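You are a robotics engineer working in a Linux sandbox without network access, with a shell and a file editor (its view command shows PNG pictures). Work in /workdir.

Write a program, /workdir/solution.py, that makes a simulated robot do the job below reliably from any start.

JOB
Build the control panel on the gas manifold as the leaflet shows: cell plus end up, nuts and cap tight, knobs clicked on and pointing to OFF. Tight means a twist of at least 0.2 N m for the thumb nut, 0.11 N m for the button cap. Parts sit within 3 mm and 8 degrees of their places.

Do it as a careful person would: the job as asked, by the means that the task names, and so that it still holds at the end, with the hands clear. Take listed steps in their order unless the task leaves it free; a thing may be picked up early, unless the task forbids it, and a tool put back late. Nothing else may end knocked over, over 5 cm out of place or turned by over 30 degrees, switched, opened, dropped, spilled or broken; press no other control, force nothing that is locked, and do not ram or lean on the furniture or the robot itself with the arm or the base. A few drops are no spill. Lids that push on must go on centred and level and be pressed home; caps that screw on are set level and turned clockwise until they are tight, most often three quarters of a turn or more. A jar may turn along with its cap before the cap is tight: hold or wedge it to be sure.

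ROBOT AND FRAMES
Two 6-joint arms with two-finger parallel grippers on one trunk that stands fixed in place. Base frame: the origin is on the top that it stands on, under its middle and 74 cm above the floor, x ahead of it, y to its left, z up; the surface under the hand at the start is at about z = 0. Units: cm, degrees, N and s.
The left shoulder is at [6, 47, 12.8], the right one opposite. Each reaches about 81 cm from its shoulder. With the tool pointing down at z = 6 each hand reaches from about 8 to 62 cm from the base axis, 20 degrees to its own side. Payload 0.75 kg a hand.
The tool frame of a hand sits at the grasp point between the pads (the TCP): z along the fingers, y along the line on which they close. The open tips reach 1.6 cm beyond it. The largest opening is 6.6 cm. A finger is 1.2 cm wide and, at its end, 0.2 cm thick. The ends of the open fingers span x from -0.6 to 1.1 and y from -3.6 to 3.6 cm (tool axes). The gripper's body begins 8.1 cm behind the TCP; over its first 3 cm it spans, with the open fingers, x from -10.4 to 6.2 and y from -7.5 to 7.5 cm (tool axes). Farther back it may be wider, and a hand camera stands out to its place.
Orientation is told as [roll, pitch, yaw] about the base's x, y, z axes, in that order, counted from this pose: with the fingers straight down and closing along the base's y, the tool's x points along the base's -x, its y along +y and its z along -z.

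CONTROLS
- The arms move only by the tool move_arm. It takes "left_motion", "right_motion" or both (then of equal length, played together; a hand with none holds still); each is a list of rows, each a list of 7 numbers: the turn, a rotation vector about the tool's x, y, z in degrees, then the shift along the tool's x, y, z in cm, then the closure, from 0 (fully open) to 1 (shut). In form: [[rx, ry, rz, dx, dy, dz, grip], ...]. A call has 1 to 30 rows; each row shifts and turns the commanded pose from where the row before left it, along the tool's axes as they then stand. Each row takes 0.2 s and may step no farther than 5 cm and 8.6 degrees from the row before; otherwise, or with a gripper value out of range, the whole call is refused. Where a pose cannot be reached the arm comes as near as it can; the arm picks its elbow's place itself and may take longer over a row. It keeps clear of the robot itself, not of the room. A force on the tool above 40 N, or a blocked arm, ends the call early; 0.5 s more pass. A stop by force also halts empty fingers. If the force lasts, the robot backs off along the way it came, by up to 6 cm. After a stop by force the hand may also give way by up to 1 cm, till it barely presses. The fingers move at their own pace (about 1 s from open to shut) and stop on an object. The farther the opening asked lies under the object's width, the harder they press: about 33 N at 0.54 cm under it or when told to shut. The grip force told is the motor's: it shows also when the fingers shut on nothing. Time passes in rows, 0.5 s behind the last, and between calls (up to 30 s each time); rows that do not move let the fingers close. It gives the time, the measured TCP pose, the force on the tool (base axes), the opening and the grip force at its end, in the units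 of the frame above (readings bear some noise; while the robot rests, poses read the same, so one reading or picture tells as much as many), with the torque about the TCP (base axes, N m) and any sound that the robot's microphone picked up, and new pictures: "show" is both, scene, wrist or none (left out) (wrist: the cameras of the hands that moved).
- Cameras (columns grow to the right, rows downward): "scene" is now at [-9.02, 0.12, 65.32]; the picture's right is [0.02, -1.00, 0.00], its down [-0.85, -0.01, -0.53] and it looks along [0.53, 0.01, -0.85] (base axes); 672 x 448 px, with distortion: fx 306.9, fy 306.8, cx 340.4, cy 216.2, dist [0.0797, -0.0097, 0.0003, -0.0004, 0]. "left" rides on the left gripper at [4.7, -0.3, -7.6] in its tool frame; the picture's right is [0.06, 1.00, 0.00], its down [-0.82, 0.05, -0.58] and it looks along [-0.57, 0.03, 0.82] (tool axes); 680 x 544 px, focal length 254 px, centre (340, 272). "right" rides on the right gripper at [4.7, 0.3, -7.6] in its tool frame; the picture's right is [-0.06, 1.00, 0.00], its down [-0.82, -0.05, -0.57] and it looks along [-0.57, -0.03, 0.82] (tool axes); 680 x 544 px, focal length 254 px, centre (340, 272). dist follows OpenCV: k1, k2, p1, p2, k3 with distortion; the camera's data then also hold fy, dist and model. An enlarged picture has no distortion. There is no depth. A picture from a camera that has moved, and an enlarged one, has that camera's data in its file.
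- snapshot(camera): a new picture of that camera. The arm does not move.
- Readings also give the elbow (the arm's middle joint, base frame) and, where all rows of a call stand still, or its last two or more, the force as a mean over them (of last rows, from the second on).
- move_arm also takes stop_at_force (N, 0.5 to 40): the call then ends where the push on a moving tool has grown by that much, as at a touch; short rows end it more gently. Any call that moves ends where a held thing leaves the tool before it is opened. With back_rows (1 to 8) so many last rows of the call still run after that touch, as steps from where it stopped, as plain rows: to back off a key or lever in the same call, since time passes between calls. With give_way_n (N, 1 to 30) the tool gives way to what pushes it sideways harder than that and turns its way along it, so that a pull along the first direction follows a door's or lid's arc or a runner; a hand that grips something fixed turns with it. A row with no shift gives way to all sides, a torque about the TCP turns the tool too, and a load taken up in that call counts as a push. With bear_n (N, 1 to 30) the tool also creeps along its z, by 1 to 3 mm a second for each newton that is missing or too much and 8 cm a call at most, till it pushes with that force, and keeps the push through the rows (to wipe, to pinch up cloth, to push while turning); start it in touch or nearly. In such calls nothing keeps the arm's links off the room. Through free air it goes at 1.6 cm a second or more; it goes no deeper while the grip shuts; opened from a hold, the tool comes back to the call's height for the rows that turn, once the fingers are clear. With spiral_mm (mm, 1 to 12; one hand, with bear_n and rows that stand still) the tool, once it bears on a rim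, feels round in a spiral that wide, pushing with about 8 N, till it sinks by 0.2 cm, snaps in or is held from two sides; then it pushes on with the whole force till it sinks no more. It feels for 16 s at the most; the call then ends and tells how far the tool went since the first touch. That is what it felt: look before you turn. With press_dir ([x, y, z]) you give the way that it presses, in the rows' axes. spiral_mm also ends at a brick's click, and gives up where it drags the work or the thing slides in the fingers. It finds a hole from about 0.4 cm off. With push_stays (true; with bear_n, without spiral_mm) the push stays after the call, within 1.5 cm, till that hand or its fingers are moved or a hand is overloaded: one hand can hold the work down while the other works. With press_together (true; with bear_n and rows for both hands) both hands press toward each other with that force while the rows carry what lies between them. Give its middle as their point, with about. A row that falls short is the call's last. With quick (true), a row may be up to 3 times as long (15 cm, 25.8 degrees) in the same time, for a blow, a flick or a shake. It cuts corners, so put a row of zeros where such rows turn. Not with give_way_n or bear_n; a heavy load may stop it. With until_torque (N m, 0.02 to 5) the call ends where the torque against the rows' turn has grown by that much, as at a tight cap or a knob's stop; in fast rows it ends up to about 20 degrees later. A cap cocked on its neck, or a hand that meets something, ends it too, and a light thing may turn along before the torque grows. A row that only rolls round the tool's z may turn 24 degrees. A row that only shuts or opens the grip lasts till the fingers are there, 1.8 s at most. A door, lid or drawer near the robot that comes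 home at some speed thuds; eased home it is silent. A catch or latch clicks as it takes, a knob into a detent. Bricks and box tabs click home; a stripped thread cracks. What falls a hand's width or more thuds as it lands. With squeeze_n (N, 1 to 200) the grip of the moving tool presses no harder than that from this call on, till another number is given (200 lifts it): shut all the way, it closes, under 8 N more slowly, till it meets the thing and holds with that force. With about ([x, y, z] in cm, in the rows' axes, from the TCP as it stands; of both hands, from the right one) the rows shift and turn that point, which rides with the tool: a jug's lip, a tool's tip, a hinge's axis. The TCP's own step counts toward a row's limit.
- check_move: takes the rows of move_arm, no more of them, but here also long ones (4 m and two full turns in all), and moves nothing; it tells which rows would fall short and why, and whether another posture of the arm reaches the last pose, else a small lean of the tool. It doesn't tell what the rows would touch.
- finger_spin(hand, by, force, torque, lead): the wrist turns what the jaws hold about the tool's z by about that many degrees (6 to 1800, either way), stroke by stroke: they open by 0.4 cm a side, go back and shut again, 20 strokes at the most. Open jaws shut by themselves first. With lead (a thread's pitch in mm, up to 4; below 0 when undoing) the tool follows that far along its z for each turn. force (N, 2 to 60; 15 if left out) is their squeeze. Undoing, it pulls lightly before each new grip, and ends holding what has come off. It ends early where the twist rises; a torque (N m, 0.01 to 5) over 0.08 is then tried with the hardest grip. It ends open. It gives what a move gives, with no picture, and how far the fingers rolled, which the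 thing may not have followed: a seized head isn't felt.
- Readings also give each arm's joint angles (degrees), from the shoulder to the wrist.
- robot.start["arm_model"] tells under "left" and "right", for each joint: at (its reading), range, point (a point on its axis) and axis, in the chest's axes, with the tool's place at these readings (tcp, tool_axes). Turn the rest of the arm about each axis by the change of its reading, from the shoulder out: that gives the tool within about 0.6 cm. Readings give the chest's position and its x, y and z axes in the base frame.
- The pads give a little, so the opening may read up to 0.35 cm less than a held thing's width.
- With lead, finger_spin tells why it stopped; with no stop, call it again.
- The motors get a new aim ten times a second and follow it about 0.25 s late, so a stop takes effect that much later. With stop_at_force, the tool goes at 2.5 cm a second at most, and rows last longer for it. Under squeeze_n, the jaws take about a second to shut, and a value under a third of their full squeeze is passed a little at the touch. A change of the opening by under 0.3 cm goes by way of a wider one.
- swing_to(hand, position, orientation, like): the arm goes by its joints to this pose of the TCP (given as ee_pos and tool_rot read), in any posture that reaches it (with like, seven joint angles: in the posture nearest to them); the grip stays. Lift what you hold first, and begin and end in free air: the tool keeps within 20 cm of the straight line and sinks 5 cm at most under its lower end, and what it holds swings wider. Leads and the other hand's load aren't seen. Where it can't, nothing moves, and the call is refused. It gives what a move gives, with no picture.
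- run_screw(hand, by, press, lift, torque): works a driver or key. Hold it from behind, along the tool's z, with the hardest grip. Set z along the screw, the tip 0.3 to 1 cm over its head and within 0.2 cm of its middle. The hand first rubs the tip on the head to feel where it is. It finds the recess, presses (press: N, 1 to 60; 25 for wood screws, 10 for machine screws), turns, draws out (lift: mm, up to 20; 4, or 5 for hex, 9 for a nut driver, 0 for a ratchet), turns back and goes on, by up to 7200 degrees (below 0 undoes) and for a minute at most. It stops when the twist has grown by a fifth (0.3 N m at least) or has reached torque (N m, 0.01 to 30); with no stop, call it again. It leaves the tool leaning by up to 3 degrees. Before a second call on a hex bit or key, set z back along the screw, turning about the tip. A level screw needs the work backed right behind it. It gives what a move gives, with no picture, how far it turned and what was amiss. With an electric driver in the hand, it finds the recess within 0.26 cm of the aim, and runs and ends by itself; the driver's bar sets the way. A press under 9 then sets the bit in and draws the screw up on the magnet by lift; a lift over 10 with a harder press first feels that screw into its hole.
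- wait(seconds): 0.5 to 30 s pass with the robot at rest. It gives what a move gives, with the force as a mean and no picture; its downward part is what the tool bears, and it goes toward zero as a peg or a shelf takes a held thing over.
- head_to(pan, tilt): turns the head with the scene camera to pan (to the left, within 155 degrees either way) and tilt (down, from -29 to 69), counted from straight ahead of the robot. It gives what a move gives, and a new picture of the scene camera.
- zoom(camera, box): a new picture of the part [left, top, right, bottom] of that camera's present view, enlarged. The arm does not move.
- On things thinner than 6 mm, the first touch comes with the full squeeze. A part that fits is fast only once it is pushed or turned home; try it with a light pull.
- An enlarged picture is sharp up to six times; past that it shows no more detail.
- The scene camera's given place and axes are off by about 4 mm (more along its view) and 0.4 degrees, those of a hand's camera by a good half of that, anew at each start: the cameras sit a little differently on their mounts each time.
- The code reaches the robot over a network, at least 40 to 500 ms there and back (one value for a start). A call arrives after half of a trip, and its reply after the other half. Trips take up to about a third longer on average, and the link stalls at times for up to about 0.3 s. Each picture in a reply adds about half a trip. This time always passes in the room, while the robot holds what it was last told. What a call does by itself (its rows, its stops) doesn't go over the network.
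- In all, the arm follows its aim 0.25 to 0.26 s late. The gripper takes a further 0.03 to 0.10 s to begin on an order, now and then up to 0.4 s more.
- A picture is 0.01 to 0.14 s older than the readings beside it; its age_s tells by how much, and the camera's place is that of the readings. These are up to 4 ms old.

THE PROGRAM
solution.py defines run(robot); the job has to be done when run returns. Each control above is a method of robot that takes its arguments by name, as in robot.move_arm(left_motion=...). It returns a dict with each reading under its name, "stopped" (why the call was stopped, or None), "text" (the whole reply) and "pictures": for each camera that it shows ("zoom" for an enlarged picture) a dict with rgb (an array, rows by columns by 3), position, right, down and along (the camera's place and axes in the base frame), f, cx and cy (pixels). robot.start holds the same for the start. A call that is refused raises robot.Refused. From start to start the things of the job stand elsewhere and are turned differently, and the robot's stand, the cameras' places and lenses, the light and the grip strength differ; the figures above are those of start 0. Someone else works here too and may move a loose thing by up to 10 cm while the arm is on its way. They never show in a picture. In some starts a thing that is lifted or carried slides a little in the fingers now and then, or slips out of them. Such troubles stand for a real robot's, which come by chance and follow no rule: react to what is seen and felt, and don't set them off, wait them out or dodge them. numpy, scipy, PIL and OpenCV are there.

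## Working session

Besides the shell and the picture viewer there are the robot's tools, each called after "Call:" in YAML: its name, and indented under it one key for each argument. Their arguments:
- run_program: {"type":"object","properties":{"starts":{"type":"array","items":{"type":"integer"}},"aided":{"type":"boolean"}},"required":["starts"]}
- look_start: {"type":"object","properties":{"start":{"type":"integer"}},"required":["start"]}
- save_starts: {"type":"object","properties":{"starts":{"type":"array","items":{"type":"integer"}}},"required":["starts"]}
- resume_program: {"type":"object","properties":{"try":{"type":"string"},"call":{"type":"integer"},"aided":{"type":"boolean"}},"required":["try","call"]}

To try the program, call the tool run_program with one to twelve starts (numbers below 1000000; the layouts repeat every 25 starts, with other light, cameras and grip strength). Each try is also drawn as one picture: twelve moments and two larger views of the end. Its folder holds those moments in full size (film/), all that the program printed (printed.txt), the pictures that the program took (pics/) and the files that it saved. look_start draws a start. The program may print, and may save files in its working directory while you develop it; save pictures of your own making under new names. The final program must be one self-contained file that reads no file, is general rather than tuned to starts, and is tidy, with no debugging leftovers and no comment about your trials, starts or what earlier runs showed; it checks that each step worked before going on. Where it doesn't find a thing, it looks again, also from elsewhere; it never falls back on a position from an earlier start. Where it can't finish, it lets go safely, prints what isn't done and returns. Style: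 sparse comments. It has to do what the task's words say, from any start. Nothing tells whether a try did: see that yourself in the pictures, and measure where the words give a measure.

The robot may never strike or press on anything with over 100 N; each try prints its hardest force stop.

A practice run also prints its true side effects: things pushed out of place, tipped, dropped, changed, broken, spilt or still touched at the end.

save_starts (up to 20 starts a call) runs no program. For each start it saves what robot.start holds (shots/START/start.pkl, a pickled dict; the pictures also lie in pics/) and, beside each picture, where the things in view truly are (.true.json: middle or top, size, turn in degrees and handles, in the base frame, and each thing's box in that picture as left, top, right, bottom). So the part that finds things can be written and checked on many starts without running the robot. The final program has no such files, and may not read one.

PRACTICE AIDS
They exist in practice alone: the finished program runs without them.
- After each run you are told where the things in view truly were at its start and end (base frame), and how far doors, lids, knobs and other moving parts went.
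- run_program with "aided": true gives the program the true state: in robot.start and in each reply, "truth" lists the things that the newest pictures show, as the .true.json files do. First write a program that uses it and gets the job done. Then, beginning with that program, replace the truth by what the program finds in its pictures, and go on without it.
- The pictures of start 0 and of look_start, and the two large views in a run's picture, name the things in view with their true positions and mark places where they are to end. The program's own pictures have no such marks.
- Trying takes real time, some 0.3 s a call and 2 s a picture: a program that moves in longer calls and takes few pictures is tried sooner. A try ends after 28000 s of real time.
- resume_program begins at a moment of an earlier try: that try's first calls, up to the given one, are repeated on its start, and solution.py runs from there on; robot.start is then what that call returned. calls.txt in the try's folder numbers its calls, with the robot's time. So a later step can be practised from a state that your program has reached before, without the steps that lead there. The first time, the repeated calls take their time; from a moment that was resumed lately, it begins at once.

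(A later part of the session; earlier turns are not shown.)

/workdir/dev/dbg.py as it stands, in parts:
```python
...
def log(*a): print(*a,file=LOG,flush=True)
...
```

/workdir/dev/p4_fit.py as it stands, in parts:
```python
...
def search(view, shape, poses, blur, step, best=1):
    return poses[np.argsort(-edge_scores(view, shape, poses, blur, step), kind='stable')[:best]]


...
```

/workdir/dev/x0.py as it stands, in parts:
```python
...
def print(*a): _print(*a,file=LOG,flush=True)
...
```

Call:
run_program:
  starts: [400,401,420,421,422,423,424,416,404,406,414,410]

```text
start 400: the program ran to its end; ended at 1382 s after 1006 calls; force stops 0; side effects: none; picture: runs/039_start400/film.png
truly, at the start (base frame, cm): panel fascia middle [14.6, -3.3, 0.9], turned -97.0 degrees; gas valve middle [29.7, -10.2, 2.6], turned 29.0 degrees; dial ring middle [48.1, -1.5, 0.6], turned -49.0 degrees; gas valve middle [45.7, -28.6, 2.6], turned -113.0 degrees; dial ring middle [28.7, 38.8, 0.6], turned 140.0 degrees; gas valve middle [48.4, -10.0, 2.6], turned -171.0 degrees; dial ring middle [59.1, 33.2, 0.6], turned -121.0 degrees; gas valve middle [42.1, -38.2, 2.6], turned -78.0 degrees; dial ring middle [17.1, 22.0, 0.6], turned 159.0 degrees; valve knob middle [48.1, 19.9, 1.3], turned -12.0 degrees; valve knob middle [45.3, 45.2, 1.3], turned -44.0 degrees; valve knob middle [46.7, 33.0, 1.3], turned 67.0 degrees; valve knob middle [35.0, 26.2, 1.3], turned -170.0 degrees; thumb nut middle [48.4, -16.6, 0.9], turned 50.0 degrees; thumb nut middle [30.5, -44.3, 0.9], turned -135.0 degrees; button cap middle [59.2, -36.6, 1.2], turned 138.0 degrees
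truly, at the end (base frame, cm): panel fascia middle [40.3, -0.3, 4.5], turned -90.0 degrees; gas valve middle [41.0, 6.7, 4.7], turned -89.0 degrees; dial ring middle [40.3, -6.9, 6.0], turned 163.0 degrees; gas valve middle [40.9, -0.1, 4.7], turned -92.0 degrees; dial ring middle [40.3, 13.4, 6.0], turned 115.0 degrees; dial ring middle [40.2, 0.0, 6.0], turned -150.0 degrees; dial ring middle [40.2, 6.6, 6.0], turned 161.0 degrees; valve knob middle [40.3, 6.7, 7.3], turned -89.0 degrees; valve knob middle [40.3, 13.5, 7.3], turned -90.0 degrees; valve knob middle [40.2, -0.1, 7.3], turned -89.0 degrees; valve knob middle [40.2, -6.9, 7.3], turned -88.0 degrees; thumb nut middle [40.2, 18.5, 6.3], turned -160.0 degrees; thumb nut middle [40.2, -18.9, 6.3], turned -20.0 degrees; button cap middle [40.2, -13.5, 7.0], turned 40.0 degrees
The panel is built.

start 401: the program ran to its end; ended at 1658 s after 952 calls; force stops 0; side effects: none; picture: runs/039_start401/film.png
truly, at the start (base frame, cm): panel fascia middle [11.2, 14.5, 0.9], turned -84.0 degrees; gas valve middle [45.8, -12.5, 2.6], turned -96.0 degrees; dial ring middle [48.7, 38.7, 0.6], turned -172.0 degrees; gas valve middle [47.4, -37.0, 2.6], turned 30.0 degrees; dial ring middle [41.1, 39.9, 0.6], turned 180.0 degrees; gas valve middle [38.8, 2.8, 2.6], turned 31.0 degrees; dial ring middle [39.2, 48.2, 0.6], turned -28.0 degrees; gas valve middle [22.7, 5.2, 2.6], turned 177.0 degrees; dial ring middle [41.8, 28.7, 0.6], turned 117.0 degrees; igniter cell middle [46.7, 8.9, 2.5], turned 91.0 degrees; valve knob middle [20.5, 13.4, 1.3], turned 55.0 degrees; valve knob middle [31.9, 37.2, 1.3], turned 122.0 degrees; valve knob middle [26.2, 48.2, 1.3], turned 118.0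 degrees; valve knob middle [59.9, 37.8, 1.3], turned 39.0 degrees; thumb nut middle [13.3, -10.9, 0.9], turned -174.0 degrees; thumb nut middle [51.2, -29.2, 0.9], turned -163.0 degrees
truly, at the end (base frame, cm): panel fascia middle [35.3, 4.9, 4.5], turned -90.0 degrees; gas valve middle [36.0, 18.5, 4.7], turned -91.0 degrees; dial ring middle [35.2, 11.7, 6.0], turned 157.0 degrees; dial ring middle [35.3, 18.6, 6.0], turned 149.0 degrees; gas valve middle [35.9, -1.9, 4.7], turned -91.0 degrees; dial ring middle [35.3, 5.0, 6.0], turned -88.0 degrees; gas valve middle [35.9, 11.7, 4.7], turned -89.0 degrees; dial ring middle [35.3, -1.8, 6.0], turned 58.0 degrees; valve knob middle [35.2, 4.9, 7.3], turned -88.0 degrees; valve knob middle [35.2, -1.9, 7.3], turned -90.0 degrees; valve knob middle [35.3, 18.5, 7.3], turned -90.0 degrees; valve knob middle [35.2, 11.7, 7.3], turned -88.0 degrees; thumb nut middle [35.2, 23.5, 6.3], turned -54.0 degrees; thumb nut middle [35.2, -13.9, 6.3], turned -165.0 degrees; button cap middle [35.2, -8.5, 7.0], turned -133.0 degrees; valves carton middle [65.2, -39.2, 6.0], turned -91.0 degrees
The panel is built.

start 420: the program ran to its end; ended at 1678 s after 1040 calls; force stops 0; side effects: none; picture: runs/039_start420/film.png
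truly, at the start (base frame, cm): panel fascia middle [32.8, -0.3, 0.9], turned -89.0 degrees; gas valve middle [25.9, -5.4, 2.6], turned 89.0 degrees; dial ring middle [37.4, 32.3, 0.6], turned -44.0 degrees; gas valve middle [10.9, -28.2, 2.6], turned -10.0 degrees; dial ring middle [24.8, 23.0, 0.6], turned 28.0 degrees; gas valve middle [52.8, -24.3, 2.6], turned 101.0 degrees; dial ring middle [15.7, 6.2, 0.6], turned -8.0 degrees; gas valve middle [17.3, -27.2, 2.6], turned 138.0 degrees; dial ring middle [24.6, 11.9, 0.6], turned 165.0 degrees; igniter cell middle [12.5, -18.5, 2.5], turned 98.0 degrees; valve knob middle [62.3, 34.2, 1.3], turned 99.0 degrees; valve knob middle [23.8, 32.4, 1.3], turned -89.0 degrees; valve knob middle [43.3, 39.8, 1.3], turned -150.0 degrees; valve knob middle [48.0, 32.7, 1.3], turned -140.0 degrees; thumb nut middle [44.0, -44.3, 0.9], turned -79.0 degrees; thumb nut middle [24.1, -15.7, 0.9], turned 120.0 degrees
truly, at the end (base frame, cm): panel fascia middle [40.3, -0.3, 4.5], turned -90.0 degrees; gas valve middle [41.0, 6.7, 4.7], turned -90.0 degrees; dial ring middle [40.3, -0.1, 6.0], turned -46.0 degrees; dial ring middle [40.2, 13.4, 6.0], turned 30.0 degrees; dial ring middle [40.2, -6.9, 6.0], turned -43.0 degrees; dial ring middle [40.3, 6.6, 6.0], turned 164.0 degrees; valve knob middle [40.2, -6.9, 7.3], turned -90.0 degrees; valve knob middle [40.3, 6.7, 7.3], turned -90.0 degrees; valve knob middle [40.3, -0.1, 7.3], turned -90.0 degrees; valve knob middle [40.3, 13.5, 7.3], turned -90.0 degrees; thumb nut middle [40.2, -18.9, 6.3], turned 77.0 degrees; thumb nut middle [40.2, 18.5, 6.3], turned -120.0 degrees; button cap middle [40.2, -13.5, 7.0], turned 142.0 degrees
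Setback: the button cap has missed its thread.
Setback while putting down: stopped in row 5 (right hand): the held thing left the tool; the commanded pose is now the measured one.
The panel is built.

start 421: the program ran to its end; ended at 1800 s after 1006 calls; force stops 0; side effects: none; picture: runs/039_start421/film.png
truly, at the start (base frame, cm): panel fascia middle [22.3, 2.8, 0.9], turned -92.0 degrees; gas valve middle [14.5, -1.4, 2.6], turned -61.0 degrees; dial ring middle [43.1, 27.5, 0.6], turned 31.0 degrees; gas valve middle [37.8, -21.4, 2.6], turned 1.0 degrees; dial ring middle [19.8, 50.5, 0.6], turned 30.0 degrees; gas valve middle [8.1, -2.8, 2.6], turned 164.0 degrees; dial ring middle [17.5, 29.2, 0.6], turned -150.0 degrees; gas valve middle [45.0, 1.8, 2.6], turned 153.0 degrees; dial ring middle [45.2, 18.2, 0.6], turned 85.0 degrees; igniter cell middle [50.4, -28.5, 2.5], turned 98.0 degrees; valve knob middle [37.5, 35.1, 1.3], turned 119.0 degrees; valve knob middle [31.7, 42.8, 1.3], turned 56.0 degrees; valve knob middle [29.6, 6.2, 1.3], turned -96.0 degrees; valve knob middle [43.2, 8.5, 1.3], turned 52.0 degrees; thumb nut middle [57.1, -21.5, 0.9], turned -176.0 degrees; thumb nut middle [32.2, -41.9, 0.9], turned 9.0 degrees
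truly, at the end (base frame, cm): panel fascia middle [35.3, 4.8, 4.5], turned -90.0 degrees; gas valve middle [36.0, -1.9, 4.7], turned -90.0 degrees; dial ring middle [35.2, -2.0, 6.0], turned 1.0 degrees; gas valve middle [35.9, 4.9, 4.7], turned -89.0 degrees; dial ring middle [35.1, 18.4, 6.0], turned -30.0 degrees; gas valve middle [35.9, 18.5, 4.7], turned -87.0 degrees; dial ring middle [35.3, 11.7, 6.0], turned -150.0 degrees; gas valve middle [36.0, 11.7, 4.7], turned -89.0 degrees; dial ring middle [35.2, 4.9, 6.0], turned 56.0 degrees; igniter cell middle [35.2, -8.5, 4.7], turned 133.0 degrees; valve knob middle [35.3, -1.9, 7.3], turned -89.0 degrees; valve knob middle [35.3, 11.7, 7.3], turned -89.0 degrees; valve knob middle [35.2, 18.5, 7.3], turned -90.0 degrees; valve knob middle [35.2, 4.9, 7.3], turned -91.0 degrees; thumb nut middle [35.2, -13.9, 6.3], turned 173.0 degrees; thumb nut middle [35.2, 23.5, 6.3], turned 179.0 degrees
The panel is built.

start 422: the program ran to its end; ended at 1412 s after 1002 calls; force stops 0; side effects: none; picture: runs/039_start422/film.png
truly, at the start (base frame, cm): panel fascia middle [20.6, 5.6, 0.9], turned -93.0 degrees; gas valve middle [49.4, -5.4, 2.6], turned -29.0 degrees; dial ring middle [37.2, 47.9, 0.6], turned 150.0 degrees; gas valve middle [33.1, -20.3, 2.6], turned -1.0 degrees; dial ring middle [10.2, 30.9, 0.6], turned -39.0 degrees; gas valve middle [32.4, -48.3, 2.6], turned -120.0 degrees; dial ring middle [59.9, 41.9, 0.6], turned 76.0 degrees; gas valve middle [20.9, -33.8, 1.2], turned -175.0 degrees; dial ring middle [50.8, 5.9, 0.6], turned 5.0 degrees; igniter cell middle [50.1, -0.6, 2.5], turned 164.0 degrees; valve knob middle [56.8, 29.4, 1.3], turned 51.0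 degrees; valve knob middle [47.2, 23.9, 1.3], turned -119.0 degrees; valve knob middle [44.0, 31.6, 1.3], turned 96.0 degrees; valve knob middle [30.6, 16.2, 1.3], turned -87.0 degrees; thumb nut middle [49.9, -15.5, 0.9], turned 89.0 degrees; thumb nut middle [13.8, -34.9, 0.9], turned 31.0 degrees
truly, at the end (base frame, cm): panel fascia middle [40.2, -0.2, 4.5], turned -90.0 degrees; dial ring middle [40.2, 6.7, 6.0], turned 90.0 degrees; gas valve middle [41.0, 6.7, 4.7], turned -90.0 degrees; dial ring middle [40.1, 13.5, 6.0], turned -4.0 degrees; dial ring middle [40.3, -6.9, 6.0], turned 76.0 degrees; dial ring middle [40.1, 0.0, 6.0], turned 35.0 degrees; valve knob middle [40.2, -6.9, 7.3], turned -88.0 degrees; valve knob middle [40.3, 6.7, 7.3], turned -89.0 degrees; valve knob middle [40.1, 0.0, 7.3], turned -89.0 degrees; valve knob middle [40.2, 13.5, 7.3], turned -90.0 degrees; thumb nut middle [40.2, -18.9, 6.3], turned 174.0 degrees; thumb nut middle [40.2, 18.5, 6.3], turned -152.0 degrees; button cap middle [40.2, -13.5, 7.0], turned -53.0 degrees
The panel is built.

start 423: the program ran to its end; ended at 1410 s after 1047 calls; force stops 0; side effects: none; picture: runs/039_start423/film.png
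truly, at the start (base frame, cm): panel fascia middle [16.7, -6.0, 0.9], turned -85.0 degrees; gas valve middle [43.3, -33.2, 1.2], turned -72.0 degrees; dial ring middle [27.2, 3.8, 0.6], turned 55.0 degrees; gas valve middle [51.0, -16.0, 2.6], turned 98.0 degrees; dial ring middle [13.1, 19.4, 0.6], turned 18.0 degrees; gas valve middle [28.0, -41.1, 2.6], turned 131.0 degrees; dial ring middle [33.4, 47.6, 0.6], turned -158.0 degrees; gas valve middle [30.0, -47.8, 2.6], turned -130.0 degrees; dial ring middle [40.6, 36.4, 0.6], turned 154.0 degrees; igniter cell middle [46.8, -10.2, 2.5], turned -166.0 degrees; valve knob middle [47.7, 16.4, 1.3], turned -34.0 degrees; valve knob middle [55.9, 38.0, 1.3], turned 104.0 degrees; valve knob middle [28.1, 16.1, 1.3], turned -58.0 degrees; valve knob middle [46.3, 43.8, 1.3], turned -56.0 degrees; thumb nut middle [20.6, -40.0, 0.9], turned 23.0 degrees; thumb nut middle [53.7, -35.3, 0.9], turned 169.0 degrees
truly, at the end (base frame, cm): panel fascia middle [40.2, -0.2, 4.5], turned -90.0 degrees; gas valve middle [40.9, 6.8, 4.7], turned -90.0 degrees; dial ring middle [40.2, -6.9, 6.0], turned 26.0 degrees; dial ring middle [40.1, 6.8, 6.0], turned 48.0 degrees; dial ring middle [40.2, 0.0, 6.0], turned 142.0 degrees; dial ring middle [40.2, 13.6, 6.0], turned 124.0 degrees; valve knob middle [40.2, 0.0, 7.3], turned -88.0 degrees; valve knob middle [40.2, -6.9, 7.3], turned -88.0 degrees; valve knob middle [40.2, 6.8, 7.3], turned -89.0 degrees; valve knob middle [40.2, 13.5, 7.3], turned -89.0 degrees; thumb nut middle [40.2, 18.5, 6.3], turned 175.0 degrees; thumb nut middle [40.2, -18.9, 6.3], turned -98.0 degrees; button cap middle [40.2, -13.5, 7.0], turned -94.0 degrees
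Setback: the thumb nut is not where it was.
The panel is built.

start 424: the program ran to its end; ended at 1297 s after 947 calls; force stops 0; side effects: none; picture: runs/039_start424/film.png
truly, at the start (base frame, cm): panel fascia middle [29.1, -1.0, 0.9], turned -86.0 degrees; gas valve middle [14.0, -26.1, 2.6], turned -176.0 degrees; dial ring middle [59.2, 24.0, 0.6], turned 83.0 degrees; gas valve middle [55.7, -33.5, 2.6], turned 60.0 degrees; dial ring middle [7.3, 23.6, 0.6], turned 165.0 degrees; gas valve middle [12.1, -3.7, 2.6], turned 74.0 degrees; dial ring middle [49.4, 9.4, 0.6], turned -31.0 degrees; gas valve middle [16.4, -19.8, 2.6], turned 149.0 degrees; dial ring middle [54.2, 40.4, 0.6], turned 143.0 degrees; igniter cell middle [33.1, -40.6, 2.5], turned -143.0 degrees; valve knob middle [49.5, 25.0, 1.3], turned 31.0 degrees; valve knob middle [59.6, 32.2, 1.3], turned 13.0 degrees; valve knob middle [38.2, 37.0, 1.3], turned -139.0 degrees; valve knob middle [50.2, -8.7, 1.3], turned 148.0 degrees; thumb nut middle [15.1, 6.4, 0.9], turned 51.0 degrees; thumb nut middle [44.3, -27.6, 0.9], turned 89.0 degrees
truly, at the end (base frame, cm): panel fascia middle [40.2, -0.3, 4.5], turned -90.0 degrees; dial ring middle [40.2, -6.9, 6.0], turned 84.0 degrees; dial ring middle [40.2, 13.6, 6.0], turned -159.0 degrees; dial ring middle [40.3, 6.8, 6.0], turned -61.0 degrees; dial ring middle [40.3, 0.0, 6.0], turned 79.0 degrees; valve knob middle [40.3, -0.1, 7.3], turned -89.0 degrees; valve knob middle [40.2, 6.7, 7.3], turned -90.0 degrees; valve knob middle [40.2, 13.5, 7.3], turned -90.0 degrees; valve knob middle [40.2, -6.9, 7.3], turned -91.0 degrees; thumb nut middle [40.2, 18.5, 6.3], turned 152.0 degrees; thumb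 nut middle [40.2, -18.9, 6.3], turned 177.0 degrees; button cap middle [40.2, -13.5, 7.0], turned 49.0 degrees
The panel is built.

start 416: the program ran to its end; ended at 1727 s after 1058 calls; force stops 0; side effects: none; picture: runs/039_start416/film.png
truly, at the start (base frame, cm): panel fascia middle [29.4, 3.3, 0.9], turned -98.0 degrees; gas valve middle [48.3, -15.0, 2.6], turned 116.0 degrees; dial ring middle [9.0, 24.5, 0.6], turned -16.0 degrees; gas valve middle [13.5, -23.1, 2.6], turned -114.0 degrees; dial ring middle [32.7, 39.9, 0.6], turned 53.0 degrees; gas valve middle [67.7, -23.7, 2.6], turned 179.0 degrees; dial ring middle [63.1, 31.7, 0.6], turned -104.0 degrees; gas valve middle [46.5, -39.9, 2.6], turned -30.0 degrees; dial ring middle [18.0, 26.2, 0.6], turned -58.0 degrees; igniter cell middle [34.3, -40.7, 2.5], turned 70.0 degrees; valve knob middle [45.1, 37.4, 1.3], turned -100.0 degrees; valve knob middle [17.2, 16.1, 1.3], turned 46.0 degrees; valve knob middle [51.4, 26.5, 1.3], turned -137.0 degrees; valve knob middle [48.6, 3.7, 1.3], turned -23.0 degrees; thumb nut middle [20.1, -33.1, 0.9], turned 164.0 degrees; thumb nut middle [48.5, -7.5, 0.9], turned 157.0 degrees
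truly, at the end (base frame, cm): panel fascia middle [40.3, -0.1, 4.5], turned -90.0 degrees; dial ring middle [40.2, 6.9, 6.0], turned 16.0 degrees; dial ring middle [40.2, 0.0, 6.0], turned 20.0 degrees; dial ring middle [40.2, -6.8, 6.0], turned -132.0 degrees; dial ring middle [40.3, 13.6, 6.0], turned -59.0 degrees; valve knob middle [40.3, 13.5, 7.3], turned -90.0 degrees; valve knob middle [40.3, 6.8, 7.3], turned -88.0 degrees; valve knob middle [40.3, -0.1, 7.3], turned -90.0 degrees; valve knob middle [40.3, -6.9, 7.3], turned -90.0 degrees; thumb nut middle [40.2, 18.5, 6.3], turned -60.0 degrees; thumb nut middle [40.2, -18.9, 6.3], turned -90.0 degrees; button cap middle [40.2, -13.5, 7.0], turned -87.0 degrees
The panel is built.

start 404: the program ran to its end; ended at 1896 s after 1023 calls; force stops 0; side effects: none; picture: runs/039_start404/film.png
truly, at the start (base frame, cm): panel fascia middle [18.3, 2.9, 0.9], turned -73.0 degrees; gas valve middle [45.7, -37.0, 2.6], turned 91.0 degrees; dial ring middle [11.0, 29.0, 0.6], turned 61.0 degrees; gas valve middle [18.6, -31.8, 2.6], turned -140.0 degrees; dial ring middle [22.7, 44.6, 0.6], turned 9.0 degrees; gas valve middle [51.8, -35.8, 2.6], turned -1.0 degrees; dial ring middle [44.1, 25.8, 0.6], turned -89.0 degrees; gas valve middle [30.2, -41.8, 2.6], turned 170.0 degrees; dial ring middle [41.2, 47.3, 0.6], turned 171.0 degrees; igniter cell middle [55.6, -43.2, 2.5], turned 88.0 degrees; valve knob middle [47.1, 17.9, 1.3], turned -38.0 degrees; valve knob middle [31.4, 25.7, 1.3], turned -72.0 degrees; valve knob middle [53.2, 43.0, 1.3], turned 115.0 degrees; valve knob middle [48.5, 11.1, 1.3], turned -2.0 degrees; thumb nut middle [48.8, -15.2, 0.9], turned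 153.0 degrees; thumb nut middle [48.8, -4.1, 0.9], turned 177.0 degrees
truly, at the end (base frame, cm): panel fascia middle [40.3, -0.2, 4.5], turned -90.0 degrees; dial ring middle [40.3, 6.9, 6.0], turned 87.0 degrees; dial ring middle [40.3, 13.6, 6.0], turned -85.0 degrees; dial ring middle [40.3, -7.0, 6.0], turned -36.0 degrees; dial ring middle [40.3, -0.1, 6.0], turned 106.0 degrees; valve knob middle [40.3, 6.8, 7.3], turned -89.0 degrees; valve knob middle [40.3, -0.1, 7.3], turned -89.0 degrees; valve knob middle [40.3, -6.9, 7.3], turned -89.0 degrees; valve knob middle [40.3, 13.6, 7.3], turned -89.0 degrees; thumb nut middle [40.2, 18.5, 6.3], turned -71.0 degrees; thumb nut middle [40.2, -18.9, 6.3], turned 123.0 degrees; button cap middle [40.2, -13.5, 7.0], turned 131.0 degrees
The panel is built.

start 406: the program ran to its end; ended at 1816 s after 1082 calls; force stops 0; side effects: none; picture: runs/039_start406/film.png
truly, at the start (base frame, cm): panel fascia middle [25.8, 2.8, 0.9], turned -89.0 degrees; gas valve middle [6.4, -28.9, 2.6], turned 117.0 degrees; dial ring middle [13.1, 31.5, 0.6], turned 99.0 degrees; gas valve middle [43.6, -5.4, 2.6], turned 66.0 degrees; dial ring middle [42.5, 27.2, 0.6], turned -116.0 degrees; gas valve middle [35.9, -39.3, 2.6], turned -117.0 degrees; dial ring middle [44.5, 10.3, 0.6], turned 114.0 degrees; gas valve middle [24.5, -35.5, 1.9], turned -15.0 degrees; dial ring middle [30.8, 31.1, 0.6], turned 51.0 degrees; igniter cell middle [12.2, -6.8, 2.5], turned -146.0 degrees; valve knob middle [45.3, 35.8, 1.3], turned -109.0 degrees; valve knob middle [47.1, 49.0, 1.3], turned 105.0 degrees; valve knob middle [14.6, 22.8, 1.3], turned 126.0 degrees; valve knob middle [54.3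, 39.5, 1.3], turned -111.0 degrees; thumb nut middle [51.4, -27.1, 0.9], turned 113.0 degrees; thumb nut middle [37.7, -21.3, 0.9], turned 33.0 degrees
truly, at the end (base frame, cm): panel fascia middle [35.2, 4.9, 4.5], turned -90.0 degrees; dial ring middle [35.2, -1.9, 6.0], turned -81.0 degrees; dial ring middle [35.3, 4.9, 6.0], turned -175.0 degrees; dial ring middle [35.1, 18.4, 6.0], turned 83.0 degrees; dial ring middle [35.1, 11.7, 6.0], turned 58.0 degrees; valve knob middle [35.2, 11.7, 7.3], turned -90.0 degrees; valve knob middle [35.2, -1.9, 7.3], turned -89.0 degrees; valve knob middle [35.2, 4.9, 7.3], turned -90.0 degrees; valve knob middle [35.2, 18.5, 7.3], turned -89.0 degrees; thumb nut middle [35.2, 23.5, 6.3], turned -68.0 degrees; thumb nut middle [35.2, -13.9, 6.3], turned 111.0 degrees; button cap middle [35.2, -8.5, 7.0], turned 121.0 degrees; valves carton middle [65.2, -39.2, 6.0], turned -91.0 degrees
Setback: the dial ring is not where it was.
Setback: the button cap has missed its thread.
Setback while putting down: stopped in row 5 (right hand): the held thing left the tool; the commanded pose is now the measured one.
The panel is built.

start 414: the program ran to its end; ended at 1671 s after 973 calls; force stops 0; side effects: none; picture: runs/039_start414/film.png
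truly, at the start (base frame, cm): panel fascia middle [22.1, 4.7, 0.9], turned -90.0 degrees; gas valve middle [16.0, -31.8, 2.6], turned -135.0 degrees; dial ring middle [11.6, 20.2, 0.6], turned 95.0 degrees; gas valve middle [42.6, -16.6, 2.6], turned 10.0 degrees; dial ring middle [49.6, 31.4, 0.6], turned -9.0 degrees; gas valve middle [8.8, -10.5, 2.6], turned -93.0 degrees; dial ring middle [17.7, 32.9, 0.6], turned -145.0 degrees; gas valve middle [39.4, -28.9, 2.6], turned 45.0 degrees; dial ring middle [41.3, 53.0, 0.6], turned 149.0 degrees; igniter cell middle [47.1, -0.6, 2.5], turned -164.0 degrees; valve knob middle [26.5, 45.7, 1.3], turned -173.0 degrees; valve knob middle [42.7, 21.9, 1.3], turned -18.0 degrees; valve knob middle [42.2, 10.4, 1.3], turned 76.0 degrees; valve knob middle [40.2, 37.8, 1.3], turned 116.0 degrees; thumb nut middle [45.1, -5.7, 0.9], turned 99.0 degrees; thumb nut middle [27.1, -42.5, 0.9], turned -140.0 degrees
truly, at the end (base frame, cm): panel fascia middle [35.2, 4.7, 4.5], turned -90.0 degrees; dial ring middle [35.3, 18.5, 6.0], turned 127.0 degrees; gas valve middle [36.0, 4.9, 4.7], turned -89.0 degrees; dial ring middle [35.3, 4.8, 6.0], turned -68.0 degrees; dial ring middle [35.2, 11.7, 6.0], turned -145.0 degrees; gas valve middle [36.0, 18.5, 4.7], turned -89.0 degrees; dial ring middle [35.3, -1.8, 6.0], turned 91.0 degrees; igniter cell middle [35.2, -8.4, 4.7], turned -163.0 degrees; valve knob middle [35.3, 18.5, 7.3], turned -89.0 degrees; valve knob middle [35.3, 4.9, 7.3], turned -89.0 degrees; valve knob middle [35.2, 11.7, 7.3], turned -88.0 degrees; valve knob middle [35.3, -1.9, 7.3], turned -88.0 degrees; thumb nut middle [35.2, 23.5, 6.3], turned -80.0 degrees; thumb nut middle [35.2, -13.9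, 6.3], turned -22.0 degrees; button cap middle [35.2, -8.5, 7.0], turned 66.0 degrees; valves carton middle [65.2, -39.2, 6.0], turned -91.0 degrees
The panel is built.

start 410: the program ran to its end; ended at 1658 s after 1125 calls; force stops 0; side effects: none; picture: runs/039_start410/film.png
truly, at the start (base frame, cm): panel fascia middle [23.8, 1.9, 0.9], turned -86.0 degrees; gas valve middle [32.5, -41.0, 2.6], turned -165.0 degrees; dial ring middle [16.6, 33.7, 0.6], turned 95.0 degrees; gas valve middle [22.5, -39.1, 2.6], turned 175.0 degrees; dial ring middle [43.8, 32.3, 0.6], turned -89.0 degrees; gas valve middle [15.0, -19.3, 2.6], turned -67.0 degrees; dial ring middle [46.9, 1.4, 0.6], turned 172.0 degrees; gas valve middle [37.8, -40.2, 2.6], turned -78.0 degrees; dial ring middle [24.7, 27.4, 0.6], turned -130.0 degrees; igniter cell middle [34.0, -18.8, 2.5], turned 26.0 degrees; valve knob middle [49.0, 19.0, 1.3], turned 124.0 degrees; valve knob middle [29.4, 38.9, 1.3], turned -165.0 degrees; valve knob middle [50.8, 42.4, 1.3], turned -22.0 degrees; valve knob middle [56.9, 30.1, 1.3], turned 120.0 degrees; thumb nut middle [47.9, -12.4, 0.9], turned 90.0 degrees; thumb nut middle [48.3, -34.2, 0.9], turned 151.0 degrees
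truly, at the end (base frame, cm): panel fascia middle [40.3, -0.1, 4.5], turned -90.0 degrees; dial ring middle [40.3, 13.5, 6.0], turned 95.0 degrees; dial ring middle [40.3, -0.1, 6.0], turned -119.0 degrees; dial ring middle [40.3, -6.8, 6.0], turned 57.0 degrees; dial ring middle [40.3, 6.8, 6.0], turned -130.0 degrees; igniter cell middle [40.3, -13.4, 4.7], turned 47.0 degrees; valve knob middle [40.3, -0.1, 7.3], turned -92.0 degrees; valve knob middle [40.2, 13.5, 7.3], turned -90.0 degrees; valve knob middle [40.3, 6.7, 7.3], turned -89.0 degrees; valve knob middle [40.3, -6.8, 7.3], turned -92.0 degrees; thumb nut middle [40.2, -18.9, 6.3], turned -165.0 degrees; thumb nut middle [40.2, 18.5, 6.3], turned -22.0 degrees; button cap middle [40.2, -13.5, 7.0], turned -18.0 degrees
The panel is built.
```

```bash
cd /workdir/runs; for s in 420 406; do echo == $s; awk '/PLAN button cap/{on=1} on' 039_start$s/log.txt | sed -E 's/ +/ /g' | cut -c1-170 | grep -v -E "^ ?(ck|LOOSE)" ; done
```

```text
== 420
1418.4 PLAN button cap right [ 46.46 -20.99 1.17] 1.0 -> None width 3.15 lean 0
1424.2 #166 look button cap 1.76 [ 0.18 0.14 -0.22 -0. 0. 0. ]
1428.4 #167 look button cap 1.72 [-0.02 -0.03 -0.08 -0. -0. 0. ]
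1439.0 grip [ 0.07 0.09 -0.13] 3.06 32.9 [ 4.1 1.8 -0.6]
1440.6 #168 hand 0.97 [-0.01 0. 0.06 0.02 -0.32 0.01] 3.06
1450.1 #169 hand 0.98 [-0. -0. 0. 0.05 -0.05 0.01] 3.03
1450.1 #170 site 0.68 [-0.06 -0.05 0.03 -0.04 -0.11 0.03]
1455.6 #171 hand 0.99 [-0.01 0. 0. -0.06 -0.11 -0. ] 3.03
1455.6 hover [-0.07 -0.05 -0.15 -0.09 0.05 0.17] [0.4 1.2 1.3]
1457.1 step [ 0.02 0.01 2.07 0.11 0.05 -0.16] [0.3 0.7 2.1] False
1458.2 step [ 0.01 -0.03 1.84 0.11 0.05 -0.15] [0.8 0.5 1.8] False
1459.5 step [ 0.04 -0. 1.59 0.22 0.12 0.35] [-0.5 0.8 1.2] False
1460.6 step [ 0. -0.06 1.22 -0.09 0.51 0.16] [-1.2 -0.9 0.9] False
1461.8 step [ 0.04 -0.03 1.09 -0.01 0.39 0.06] [ 0.1 -0.3 1. ] False
1462.9 step [ 0.01 -0.04 0.85 -0.01 0.39 0.07] [0.8 0. 1.2] False
1464.0 step [-0.04 -0.1 0.57 -0.08 0.51 0.08] [-1. -1.7 3.9] False
1465.2 step [-0.01 -0.07 0.56 -0.01 0.39 0.08] [-1.1 -1.3 10.1] False
1465.2 lowered [-0.01 -0.07 0.56 -0.01 0.39 0.08] [-1.1 -1.3 10.1] 8 0
1465.2 #172 hand 0.99 [-0. 0. 0. 0.02 -0.02 -0. ] 3.03
1465.2 inserted button cap [-0.01 -0.08 0.56 0.02 0.4 0.09] []
1469.3 relaxed 0.56 [-0.01 -0.05 0.55 0.02 0.4 -0.01] [-1.2 0. 2.7]
1473.9 stroke 0 150 0.02 False [-0.11 0.07 1.75] 3.03
1487.4 stroke 1 150 -0.01 False [-0.05 -0.03 1.5 ] 3.03
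1499.0 stroke 2 150 0.02 False [-0.03 0.02 1.43] 3.06
1510.1 stroke 3 150 -0.04 False [0.03 0. 1.32] 3.13
1521.5 stroke 4 150 0.0 True [-0.01 -0.06 1.24] 3.03
1536.6 wrench 24 0.05 []
1539.9 stroke 5 150 0.04 True [-0.04 -0.16 1.83] 3.03
1554.8 wrench 24 0.04 []
1558.1 stroke 6 149 -0.0 True [-0.01 0. 1.34] 3.09
1574.5 wrench 24 0.03 []
1577.8 stroke 7 150 0.07 True [-0.02 -0.02 1.36] 3.09
1590.5 wrench 24 0.04 []
1590.5 TROUBLE the button cap has missed its thread 
 call 988 move_arm {} {'stopped': 'stopped in row 5 (right hand): the held thing left the tool; the commanded pose is now the measured one'}
1592.5 TROUBLE setting down stopped in row 5 (right hand): the held thing left the tool; the commanded pose is now the measured one
1617.0 #173 locate button cap 2.03 [ 40.67 -13.12 6.75] [0. 0.01 1. ] 5.56
1617.0 #174 locate button cap 2.03 [ 40.67 -13.12 6.75] [0. 0.01 1. ] 5.56
1617.0 #175 locate button cap 2.03 [ 40.67 -13.12 6.75] [0. 0.01 1. ] 5.56
1625.0 #176 scene
1625.0 PLAN button cap right [ 40.67 -13.12 6.75] 1.0 -> None width 3.15 lean 1
1633.5 #177 look button cap 1.91 [-0.04 -0.04 -0.01 -0. -0. -0.3 ]
1637.3 #178 look button cap 1.92 [-0.02 -0.01 -0.02 -0. -0. -0.57]
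1643.3 grip [-0.08 -0.01 -0.14] 3.03 33.5 [ 1.6 -0.3 0.8]
1644.5 step [-0.01 0.01 -0.1 0.79 -0.12 -0. ] [-1.2 -2.9 8.6] False
1644.5 lowered [-0.01 0.01 -0.1 0.79 -0.12 -0. ] [-1.2 -2.9 8.6] 1 0
1644.5 #179 hand 0.99 [-0.03 -0.01 0.08 0.34 0.04 -0.01] 3.03
1644.5 inserted button cap [ 0.01 0.03 -0.18 0.52 -0.33 0.01] []
1649.5 relaxed -0.18 [ 0.01 0.03 -0.18 0.52 -0.33 0.01] [-0.1 -0.9 2.2]
1651.8 stroke 0 80 -0.22 True [-0.09 -0.05 0.97] 2.96
1663.8 wrench 9 0.41 []
1667.9 #180 site 0.7 [ 0.02 0.02 -0.18 0.11 -0.13 -0.03]
1667.9 #181 fitted button cap 0.93 [-0.04 -0.01 0.09 0.23 -0.25 -0. ]
END []
1678.0 #182 end
== 406
1451.0 PLAN button cap left [44.82 2.71 1.17] 1.0 -> (array([21.9, -0.1, 0. ]), np.float64(1.0)) width 3.15 lean 7
1457.3 #158 look button cap 1.82 [ 0.18 -0.06 0.07 -0. -0. 1.21]
1461.5 #159 look button cap 1.82 [ 0.03 -0.02 -0.05 -0. -0. 0. ]
1465.7 grip [-0.01 0.01 -0. ] 3.08 23.1 [-2.7 4. 3.6]
1467.3 #160 hand 0.97 [-0.1 0. 0.06 0.1 -0.72 -0.1 ] 3.08
1473.6 #161 hand 0.93 [-0.01 -0. 0.01 0.03 -0.07 -0.04] 3.08
1477.0 step [ 0.01 -0.02 0.57 -0.17 -0.19 -0.22] [ 0.6 -0.5 0.2] False
1478.2 step [ 0.02 -0.05 0.25 -0.16 -0.21 -0.19] [ 0.3 -0.1 1.2] False
1479.4 step [ 0.03 -0.01 0.16 -0.16 -0.21 -0.18] [-1.8 1.3 7.2] False
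1479.4 lowered [ 0.03 -0.01 0.16 -0.16 -0.21 -0.18] [-1.8 1.3 7.2] 3 0
1488.8 #162 look button cap 1.84 [-0. 0.12 0.21 -0. -0. -0. ]
1495.8 PLAN button cap right [21.92 0.02 1.39] 1.0 -> None width 3.15 lean 0
1502.3 #163 look button cap 1.75 [-0.08 0.3 -0.34 0. 0. 0.36]
1506.9 #164 look button cap 1.73 [-0.04 -0.05 -0.07 0. 0. -0.01]
1510.9 grip [-0.03 0.02 0.04] 3.11 22.7 [-0.4 1.7 8.4]
1512.5 #165 hand 0.99 [-0.05 -0.01 0.04 0.15 -0.79 0. ] 3.11
1520.0 #166 hand 0.98 [ 0.01 0. -0. -0.08 0.14 -0.01] 3.11
1520.0 #167 site 0.79 [-0.09 -0.04 -0.04 0.14 -0.08 0.1 ]
1525.8 #168 hand 0.98 [-0.01 -0. 0.01 0.01 -0.19 -0. ] 3.11
1525.8 hover [-0.09 0.05 -0.08 -0.08 -0.08 0.25] [0.5 1.1 1.4]
1530.1 step [ 0. 0.09 1.8 0.26 0.47 -0.24] [-1.1 -1.3 -0.9] False
1531.3 step [0. 0.09 1.59 0.38 0.41 0.17] [1.2 1.1 0.5] False
1532.5 step [ 0.09 -0. 1.57 0.13 0.21 0.17] [-1. -0.7 0. ] True
1533.8 step [ 0. -0.06 1.41 0.07 0.4 -0.02] [0.5 1.7 1.7] True
1535.1 step [-0.01 -0.05 1.38 0.04 0.5 -0.13] [-0.8 -0.6 0. ] True
1536.3 step [-0. -0.03 1.32 0.04 0.5 -0.12] [-2.5 -1.7 -0.6] True
1537.6 step [ 0.07 0.09 1.31 0.33 0.28 -0.12] [-1.6 -0.7 1.6] False
1538.9 step [-0.05 0. 1.09 0.14 0.53 -0.12] [0.4 1.3 0.9] True
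1540.1 step [-0.02 0.07 1.01 0.26 0.47 -0.11] [-0.9 -1. 1.1] False
1541.4 step [ 0.06 0.15 1. 0.52 0.35 -0.11] [0.2 0.6 1.6] False
1542.6 step [ 0.11 0.2 0.79 0.55 0.25 -0.1 ] [ 0.4 -0.4 0.4] False
1543.8 step [ 0.09 0.19 0.64 0.55 0.25 -0.09] [ 1. -0.8 6.6] False
1543.8 lowered [ 0.09 0.19 0.64 0.55 0.25 -0.09] [ 1. -0.8 6.6] 12 5
1543.8 #169 hand 0.99 [-0.01 -0. -0.01 0.04 -0.49 -0.01] 3.11
1543.8 inserted button cap [ 0.08 0.19 0.65 0.46 0.74 -0.08] []
1547.5 relaxed 0.65 [ 0.11 0.21 0.64 0.59 0.68 -0.17] [-0.6 -0.4 2.9]
1552.3 stroke 0 150 -0.0 False [ 0.46 -0.02 1.96] 3.11
1566.5 stroke 1 149 0.04 False [-0.11 -0.13 1.48] 3.08
1581.2 stroke 2 150 0.04 False [ 0.02 -0.05 1.8 ] 3.11
1595.3 stroke 3 150 -0.01 False [-0. -0. 1.34] 3.08
1610.7 stroke 4 150 0.03 True [-0.05 -0.01 1.6 ] 3.04
1624.4 wrench 24 0.02 []
1627.8 stroke 5 149 0.0 True [ 0.06 -0.03 1.52] 3.03
1643.1 wrench 24 0.03 []
1647.0 stroke 6 149 0.03 True [0.07 0.03 1.4 ] 3.04
1660.8 wrench 24 0.02 []
1664.3 stroke 7 150 0.02 True [0.05 0.05 1.29] 3.09
1680.5 wrench 24 0.03 []
1680.5 TROUBLE the button cap has missed its thread 
 call 1009 move_arm {} {'stopped': 'stopped in row 5 (right hand): the held thing left the tool; the commanded pose is now the measured one'}
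1682.6 TROUBLE setting down stopped in row 5 (right hand): the held thing left the tool; the commanded pose is now the measured one
1708.7 #170 locate button cap 1.94 [35.37 -8.17 7.09] [-0. 0. 1.] 5.91
1708.7 #171 locate button cap 1.94 [35.37 -8.17 7.09] [-0. 0. 1.] 5.91
1708.7 #172 locate button cap 1.94 [35.37 -8.17 7.09] [-0. 0. 1.] 5.91
1718.0 #173 scene
1718.0 PLAN button cap right [35.37 -8.17 7.09] 1.0 -> None width 3.15 lean 0
1729.2 #174 look button cap 1.88 [-0.02 0.01 0.01 0. 0. -0.01]
1733.0 #175 look button cap 1.89 [-0.03 -0.02 -0.04 0. -0. -0.09]
1739.5 grip [-0.05 -0.05 -0.24] 3.09 23.1 [0.4 0.4 5.1]
1740.7 step [-0.04 0.04 0.24 0.03 0.02 -0. ] [-0.2 -0.4 8.3] False
1740.7 lowered [-0.04 0.04 0.24 0.03 0.02 -0. ] [-0.2 -0.4 8.3] 1 0
1740.7 #176 hand 1.0 [-0.03 -0.01 0.07 0.1 -0.61 -0. ] 3.09
1740.7 inserted button cap [-0.01 0.05 0.17 0.4 -0.48 -0. ] []
1743.4 relaxed 0.17 [-0.01 0.06 0.17 0.48 -0.54 0. ] [-2.1 -3.8 2.6]
1746.4 stroke 0 149 0.04 False [-0.08 -0.04 1.18] 3.09
1761.4 stroke 1 149 0.07 False [-0.1 -0.12 1.53] 3.11
1774.8 stroke 2 102 -0.19 True [-0.03 -0.09 1.19] 3.08
1798.6 wrench 39 0.37 []
1804.4 #177 site 0.82 [-0.05 0.04 -0.17 0.1 0.31 -0.33]
1804.4 #178 fitted button cap 0.94 [ 0.07 -0.01 0.03 0.53 -0.21 0. ]
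END []
1814.9 #179 end
```

```bash
cd /workdir/runs; python3 - <<'E'
import glob,re,numpy as np
from collections import Counter
for f in sorted(glob.glob('039_*/log.txt')):
    L=open(f).read().split('\n')
    ins=Counter(re.search(r'inserted ([a-z ]+) \[',l).group(1) for l in L if ' inserted ' in l)
    plans=Counter(re.search(r'PLAN ([a-z ]+) (left|right)',l).group(1) for l in L if ' PLAN ' in l)
    w=[l.split('wrench')[1].split()[1] for l in L if ' wrench ' in l]
    low=[re.sub(r' +',' ',l)[:60] for l in L if (' site ' in l and float(l.split('site')[1].split()[0])<0.5) or (' hand 0' in l and float(l.split('hand')[1].split()[0])<0.65)]
    print(f.split('/')[0],'ins',dict(ins),'\n    plans',list(plans.values()),'wrench',w,'strokes',sum(' stroke ' in l for l in L),'\n    low',low[:6], [re.sub(r' +',' ',l)[:70] for l in L if 'fitted' in l and 'knob' in l and abs(float(l.rstrip(' ]').split()[-1]))>2.5])
E
```

```text
039_start400 ins {'valve': 4, 'fascia': 1, 'thumb nut': 2, 'dial ring': 4, 'knob': 4, 'cell': 2, 'button cap': 1} 
    plans [5, 5, 1, 3, 4, 1, 2] wrench ['0.42', '0.43', '0.36'] strokes 20 
    low [] []
039_start401 ins {'valve': 4, 'fascia': 3, 'thumb nut': 2, 'dial ring': 4, 'knob': 4, 'cell': 1, 'button cap': 1} 
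    plans [6, 1, 2, 4, 4, 2, 1] wrench ['0.47', '0.42', '0.42'] strokes 19 
    low [] []
039_start404 ins {'valve': 4, 'fascia': 1, 'thumb nut': 2, 'dial ring': 4, 'knob': 4, 'cell': 1, 'button cap': 1} 
    plans [5, 1, 4, 4, 4, 1, 2] wrench ['0.43', '0.42', '0.35'] strokes 19 
    low [] []
039_start406 ins {'valve': 4, 'fascia': 1, 'thumb nut': 2, 'dial ring': 4, 'knob': 4, 'cell': 1, 'button cap': 2} 
    plans [5, 1, 3, 5, 4, 1, 3] wrench ['0.44', '0.42', '0.02', '0.03', '0.02', '0.03', '0.37'] strokes 27 
    low [] []
039_start410 ins {'valve': 4, 'fascia': 1, 'thumb nut': 2, 'dial ring': 4, 'knob': 5, 'cell': 2, 'button cap': 1} 
    plans [5, 5, 1, 3, 5, 1, 2] wrench ['0.45', '0.42', '0.09', '0.5'] strokes 22 
    low [] []
039_start414 ins {'valve': 4, 'fascia': 1, 'thumb nut': 2, 'dial ring': 4, 'knob': 4, 'cell': 1, 'button cap': 1} 
    plans [5, 1, 3, 4, 4, 2, 1] wrench ['0.44', '0.42', '0.56'] strokes 20 
    low [] []
039_start416 ins {'valve': 4, 'fascia': 1, 'thumb nut': 2, 'dial ring': 4, 'knob': 5, 'cell': 1, 'button cap': 1} 
    plans [7, 1, 3, 4, 5, 1, 1] wrench ['0.48', '0.48', '0.39'] strokes 19 
    low [] []
039_start420 ins {'valve': 4, 'fascia': 1, 'thumb nut': 2, 'dial ring': 4, 'knob': 4, 'cell': 1, 'button cap': 2} 
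    plans [5, 1, 3, 4, 5, 1, 2] wrench ['0.43', '0.51', '0.05', '0.04', '0.03', '0.04', '0.41'] strokes 25 
    low [] []
039_start421 ins {'valve': 4, 'fascia': 1, 'thumb nut': 2, 'dial ring': 4, 'knob': 5, 'cell': 1, 'button cap': 1} 
    plans [5, 1, 4, 4, 4, 1, 1] wrench ['0.44', '0.45', '0.33'] strokes 19 
    low [] []
039_start422 ins {'valve': 4, 'fascia': 1, 'thumb nut': 2, 'dial ring': 4, 'knob': 4, 'cell': 1, 'button cap': 1} 
    plans [6, 1, 3, 4, 4, 2, 1] wrench ['0.47', '0.42', '0.33'] strokes 20 
    low [] []
039_start423 ins {'valve': 4, 'fascia': 1, 'thumb nut': 2, 'dial ring': 4, 'knob': 4, 'cell': 2, 'button cap': 1} 
    plans [7, 1, 4, 4, 4, 1, 1] wrench ['0.44', '0.42', '0.37'] strokes 20 
    low [] []
039_start424 ins {'valve': 4, 'fascia': 1, 'thumb nut': 2, 'dial ring': 4, 'knob': 4, 'cell': 1, 'button cap': 1} 
    plans [5, 1, 2, 4, 4, 1, 1] wrench ['0.43', '0.48', '0.38'] strokes 20 
    low [] []
```

```bash
cd /workdir/runs; python3 - <<'E'
import glob,re,numpy as np
for f in sorted(glob.glob('02[59]_*/log.txt')+glob.glob('03[0179]_*/log.txt')):
    L=open(f).read().split('\n'); last=None
    for i,l in enumerate(L):
        if ' PLAN ' in l: last=l
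        if 'TROUBLE' in l and ('left the tool' in l or 'sit well' in l or 'in the hand' in l or 'stay where' in l):
            kind=re.search(r'PLAN ([a-z ]+) (left|right)',last).group(1)
            nxt=[re.sub(r' +',' ',m.split('PLAN')[1])[:75] for m in L[i:] if 'PLAN '+kind in m][:2]
            print(f.split('/')[0],kind,'|',l.split('TROUBLE')[1].strip()[-75:][:30],'|',nxt,[m for m in L if m.startswith('END')])
E
```

```text
025_start16 thumb nut | the thumb nut has slid in the  | [' thumb nut right [ 28.02 -17.44 0.85] 1.0 -> None cost 0.1 width 2.5 lean 0', ' thumb nut right [ 19.72 -32.99 0.85] 1.0 -> (array([21.9, -0.1, 0. ]), np.'] ['END []']
025_start25 knob | ): the held thing left the too | [' knob right [28.43 -3.08 1.3 ] 1.0 -> None cost 0.1 width 3.5 lean 0', ' knob left [28.42 -3.09 1.3 ] 1.0 -> None cost 0.3 width 3.5 lean 8'] ['END []']
025_start29 valve | the valve does not sit well in | [' valve right [ 46.07 -37.02 2.6 ] 1.0 -> (array([29.1, 3.7, 0. ]), np.float', ' valve left [29.06 3.83 2.44] 1.0 -> None cost 0.5 width 2.4 lean 0'] ["END ['button cap']"]
025_start33 fascia | ): the held thing left the too | [' fascia left [26.98 -0.06 0.9 ] 1.0 -> None cost 0.1 width 6.0 lean 0'] ['END []']
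025_start35 valve | ): the held thing left the too | [' valve right [ 22.33 -38.56 2.6 ] 1.0 -> None cost 1.0 width 2.4 lean 7', ' valve right [ 32.02 -40.42 2.6 ] 1.0 -> None cost 0.6 width 2.4 lean 0'] ['END []']
025_start7 valve | the valve did not stay where i | [' valve left [28.65 2.39 2.39] 0.8 -> None cost 2.3 width 2.4 lean 17', ' valve left [30.12 -6.12 2.6 ] 1.0 -> None cost 0.8 width 2.4 lean 8'] ['END []']
025_start9 valve | ): the held thing left the too | [' valve left [22.01 1.56 2.3 ] 0.8 -> None cost 1.7 width 2.4 lean 29', ' valve right [ 24.74 -21.5 2.6 ] 1.0 -> None cost 4.1 width 2.4 lean 38'] ['END []']
029_start38 button cap | ): the held thing left the too | [' button cap right [ 40.29 -18.43 6.8 ] 1.0 -> None cost 0.9 width 3.15 lean'] ['END []']
029_start39 thumb nut | the thumb nut has slid in the  | [' thumb nut right [45.61 -5.48 0.85] 1.0 -> None cost 1.0 width 2.5 lean 0', ' thumb nut right [ 25.71 -13.12 0.85] 1.0 -> (array([21.9, -0.1, 0. ]), np.'] ['END []']
029_start39 dial ring | ): the held thing left the too | [' dial ring left [11.97 20.2 0.6 ] 1.0 -> None cost 0.8 width 4.8 lean 0', ' dial ring left [17.82 32.95 0.6 ] 1.0 -> None cost 0.1 width 4.8 lean 0'] ['END []']
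029_start41 valve | the valve does not sit well in | [' valve right [ 45.76 -40.77 2.6 ] 1.0 -> None cost 0.6 width 2.4 lean 0', ' valve right [ 45.82 -40.58 2.39] 1.0 -> None cost 0.6 width 2.4 lean 0'] ['END []']
029_start41 valve | setting down the valve did not | [' valve right [ 45.76 -40.77 2.6 ] 1.0 -> None cost 0.6 width 2.4 lean 0', ' valve right [ 45.82 -40.58 2.39] 1.0 -> None cost 0.6 width 2.4 lean 0'] ['END []']
029_start41 valve | the valve does not sit well in | [' valve right [ 17.59 -21.95 2.6 ] 1.0 -> (array([17.7, 0.7, 0. ]), np.float', ' valve left [17.73 0.62 2.31] 1.0 -> None cost 0.5 width 2.4 lean 0'] ['END []']
030_start56 valve | ): the held thing left the too | [' valve right [ 29.11 -38.24 1.12] -0.0 -> (array([12.55, 0.41, 1.12]), np.f', ' valve left [15.02 0.98 1.02] -0.0 -> None cost 5.4 width 2.4 lean 45'] ['END []']
030_start56 fascia | ): the held thing left the too | [' fascia left [25.59 3.25 0.9 ] 1.0 -> None cost 0.1 width 6.0 lean 0'] ['END []']
031_start106 dial ring | ): the held thing left the too | [' dial ring left [30.41 31.29 0.6 ] 1.0 -> None width 4.8 lean 0'] ["END ['dial ring', 'knob', 'knob', 'knob', 'button cap', 'knob', 'cell']"]
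031_start111 dial ring | ): the held thing left the too | [' dial ring left [10.54 32.11 0.6 ] 1.0 -> None width 4.8 lean 15', ' dial ring left [36.34 31.02 0.6 ] 1.0 -> None width 4.8 lean 0'] ['END []']
031_start112 valve | ): the held thing left the too | [' valve right [ 17.2 -24.5 1.12] 0.0 -> (array([22.62, -2.24, 1.12]), np.flo', ' valve left [24.05 -0.08 0.99] 0.0 -> (array([24.1, 21.9, 0. ]), np.float64'] ['END []']
031_start112 valve | ): the held thing left the too | [' valve left [25.37 20.87 2.31] 0.8 -> None width 2.4 lean 23'] ['END []']
031_start118 knob | ): the held thing left the too | [' knob left [49.56 26.67 1.79] -0.1 -> (array([27.59, 20.64, 1.88]), np.floa', ' knob left [27.92 21.66 1.77] -0.1 -> (array([21.9, -0.1, 0. ]), np.float64'] ['END []']
037_start132 valve | ): the held thing left the too | [' valve left [30.12 -6. 2.6 ] 1.0 -> None width 2.4 lean 8', ' valve left [53.84 8.41 1.12] 0.0 -> (array([23.76, 10.58, 1.12]), np.float'] ['END []']
037_start135 valve | ): the held thing left the too | [' valve right [ 22.05 -38.68 2.6 ] 1.0 -> None width 2.4 lean 15', ' valve right [ 21.92 -38.39 2.6 ] 1.0 -> None width 2.4 lean 15'] ['END []']
037_start135 valve | ): the held thing left the too | [' valve right [ 21.92 -38.39 2.6 ] 1.0 -> None width 2.4 lean 15', ' valve right [ 13.84 -19.81 2.6 ] 1.0 -> None width 2.4 lean 38'] ['END []']
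037_start139 thumb nut | the thumb nut has slid in the  | [' thumb nut left [25.42 21.76 0.85] 1.0 -> None width 2.5 lean 0'] ['END []']
039_start406 button cap | ): the held thing left the too | [' button cap right [35.37 -8.17 7.09] 1.0 -> None width 3.15 lean 0'] ['END []']
039_start420 button cap | ): the held thing left the too | [' button cap right [ 40.67 -13.12 6.75] 1.0 -> None width 3.15 lean 1'] ['END []']
```

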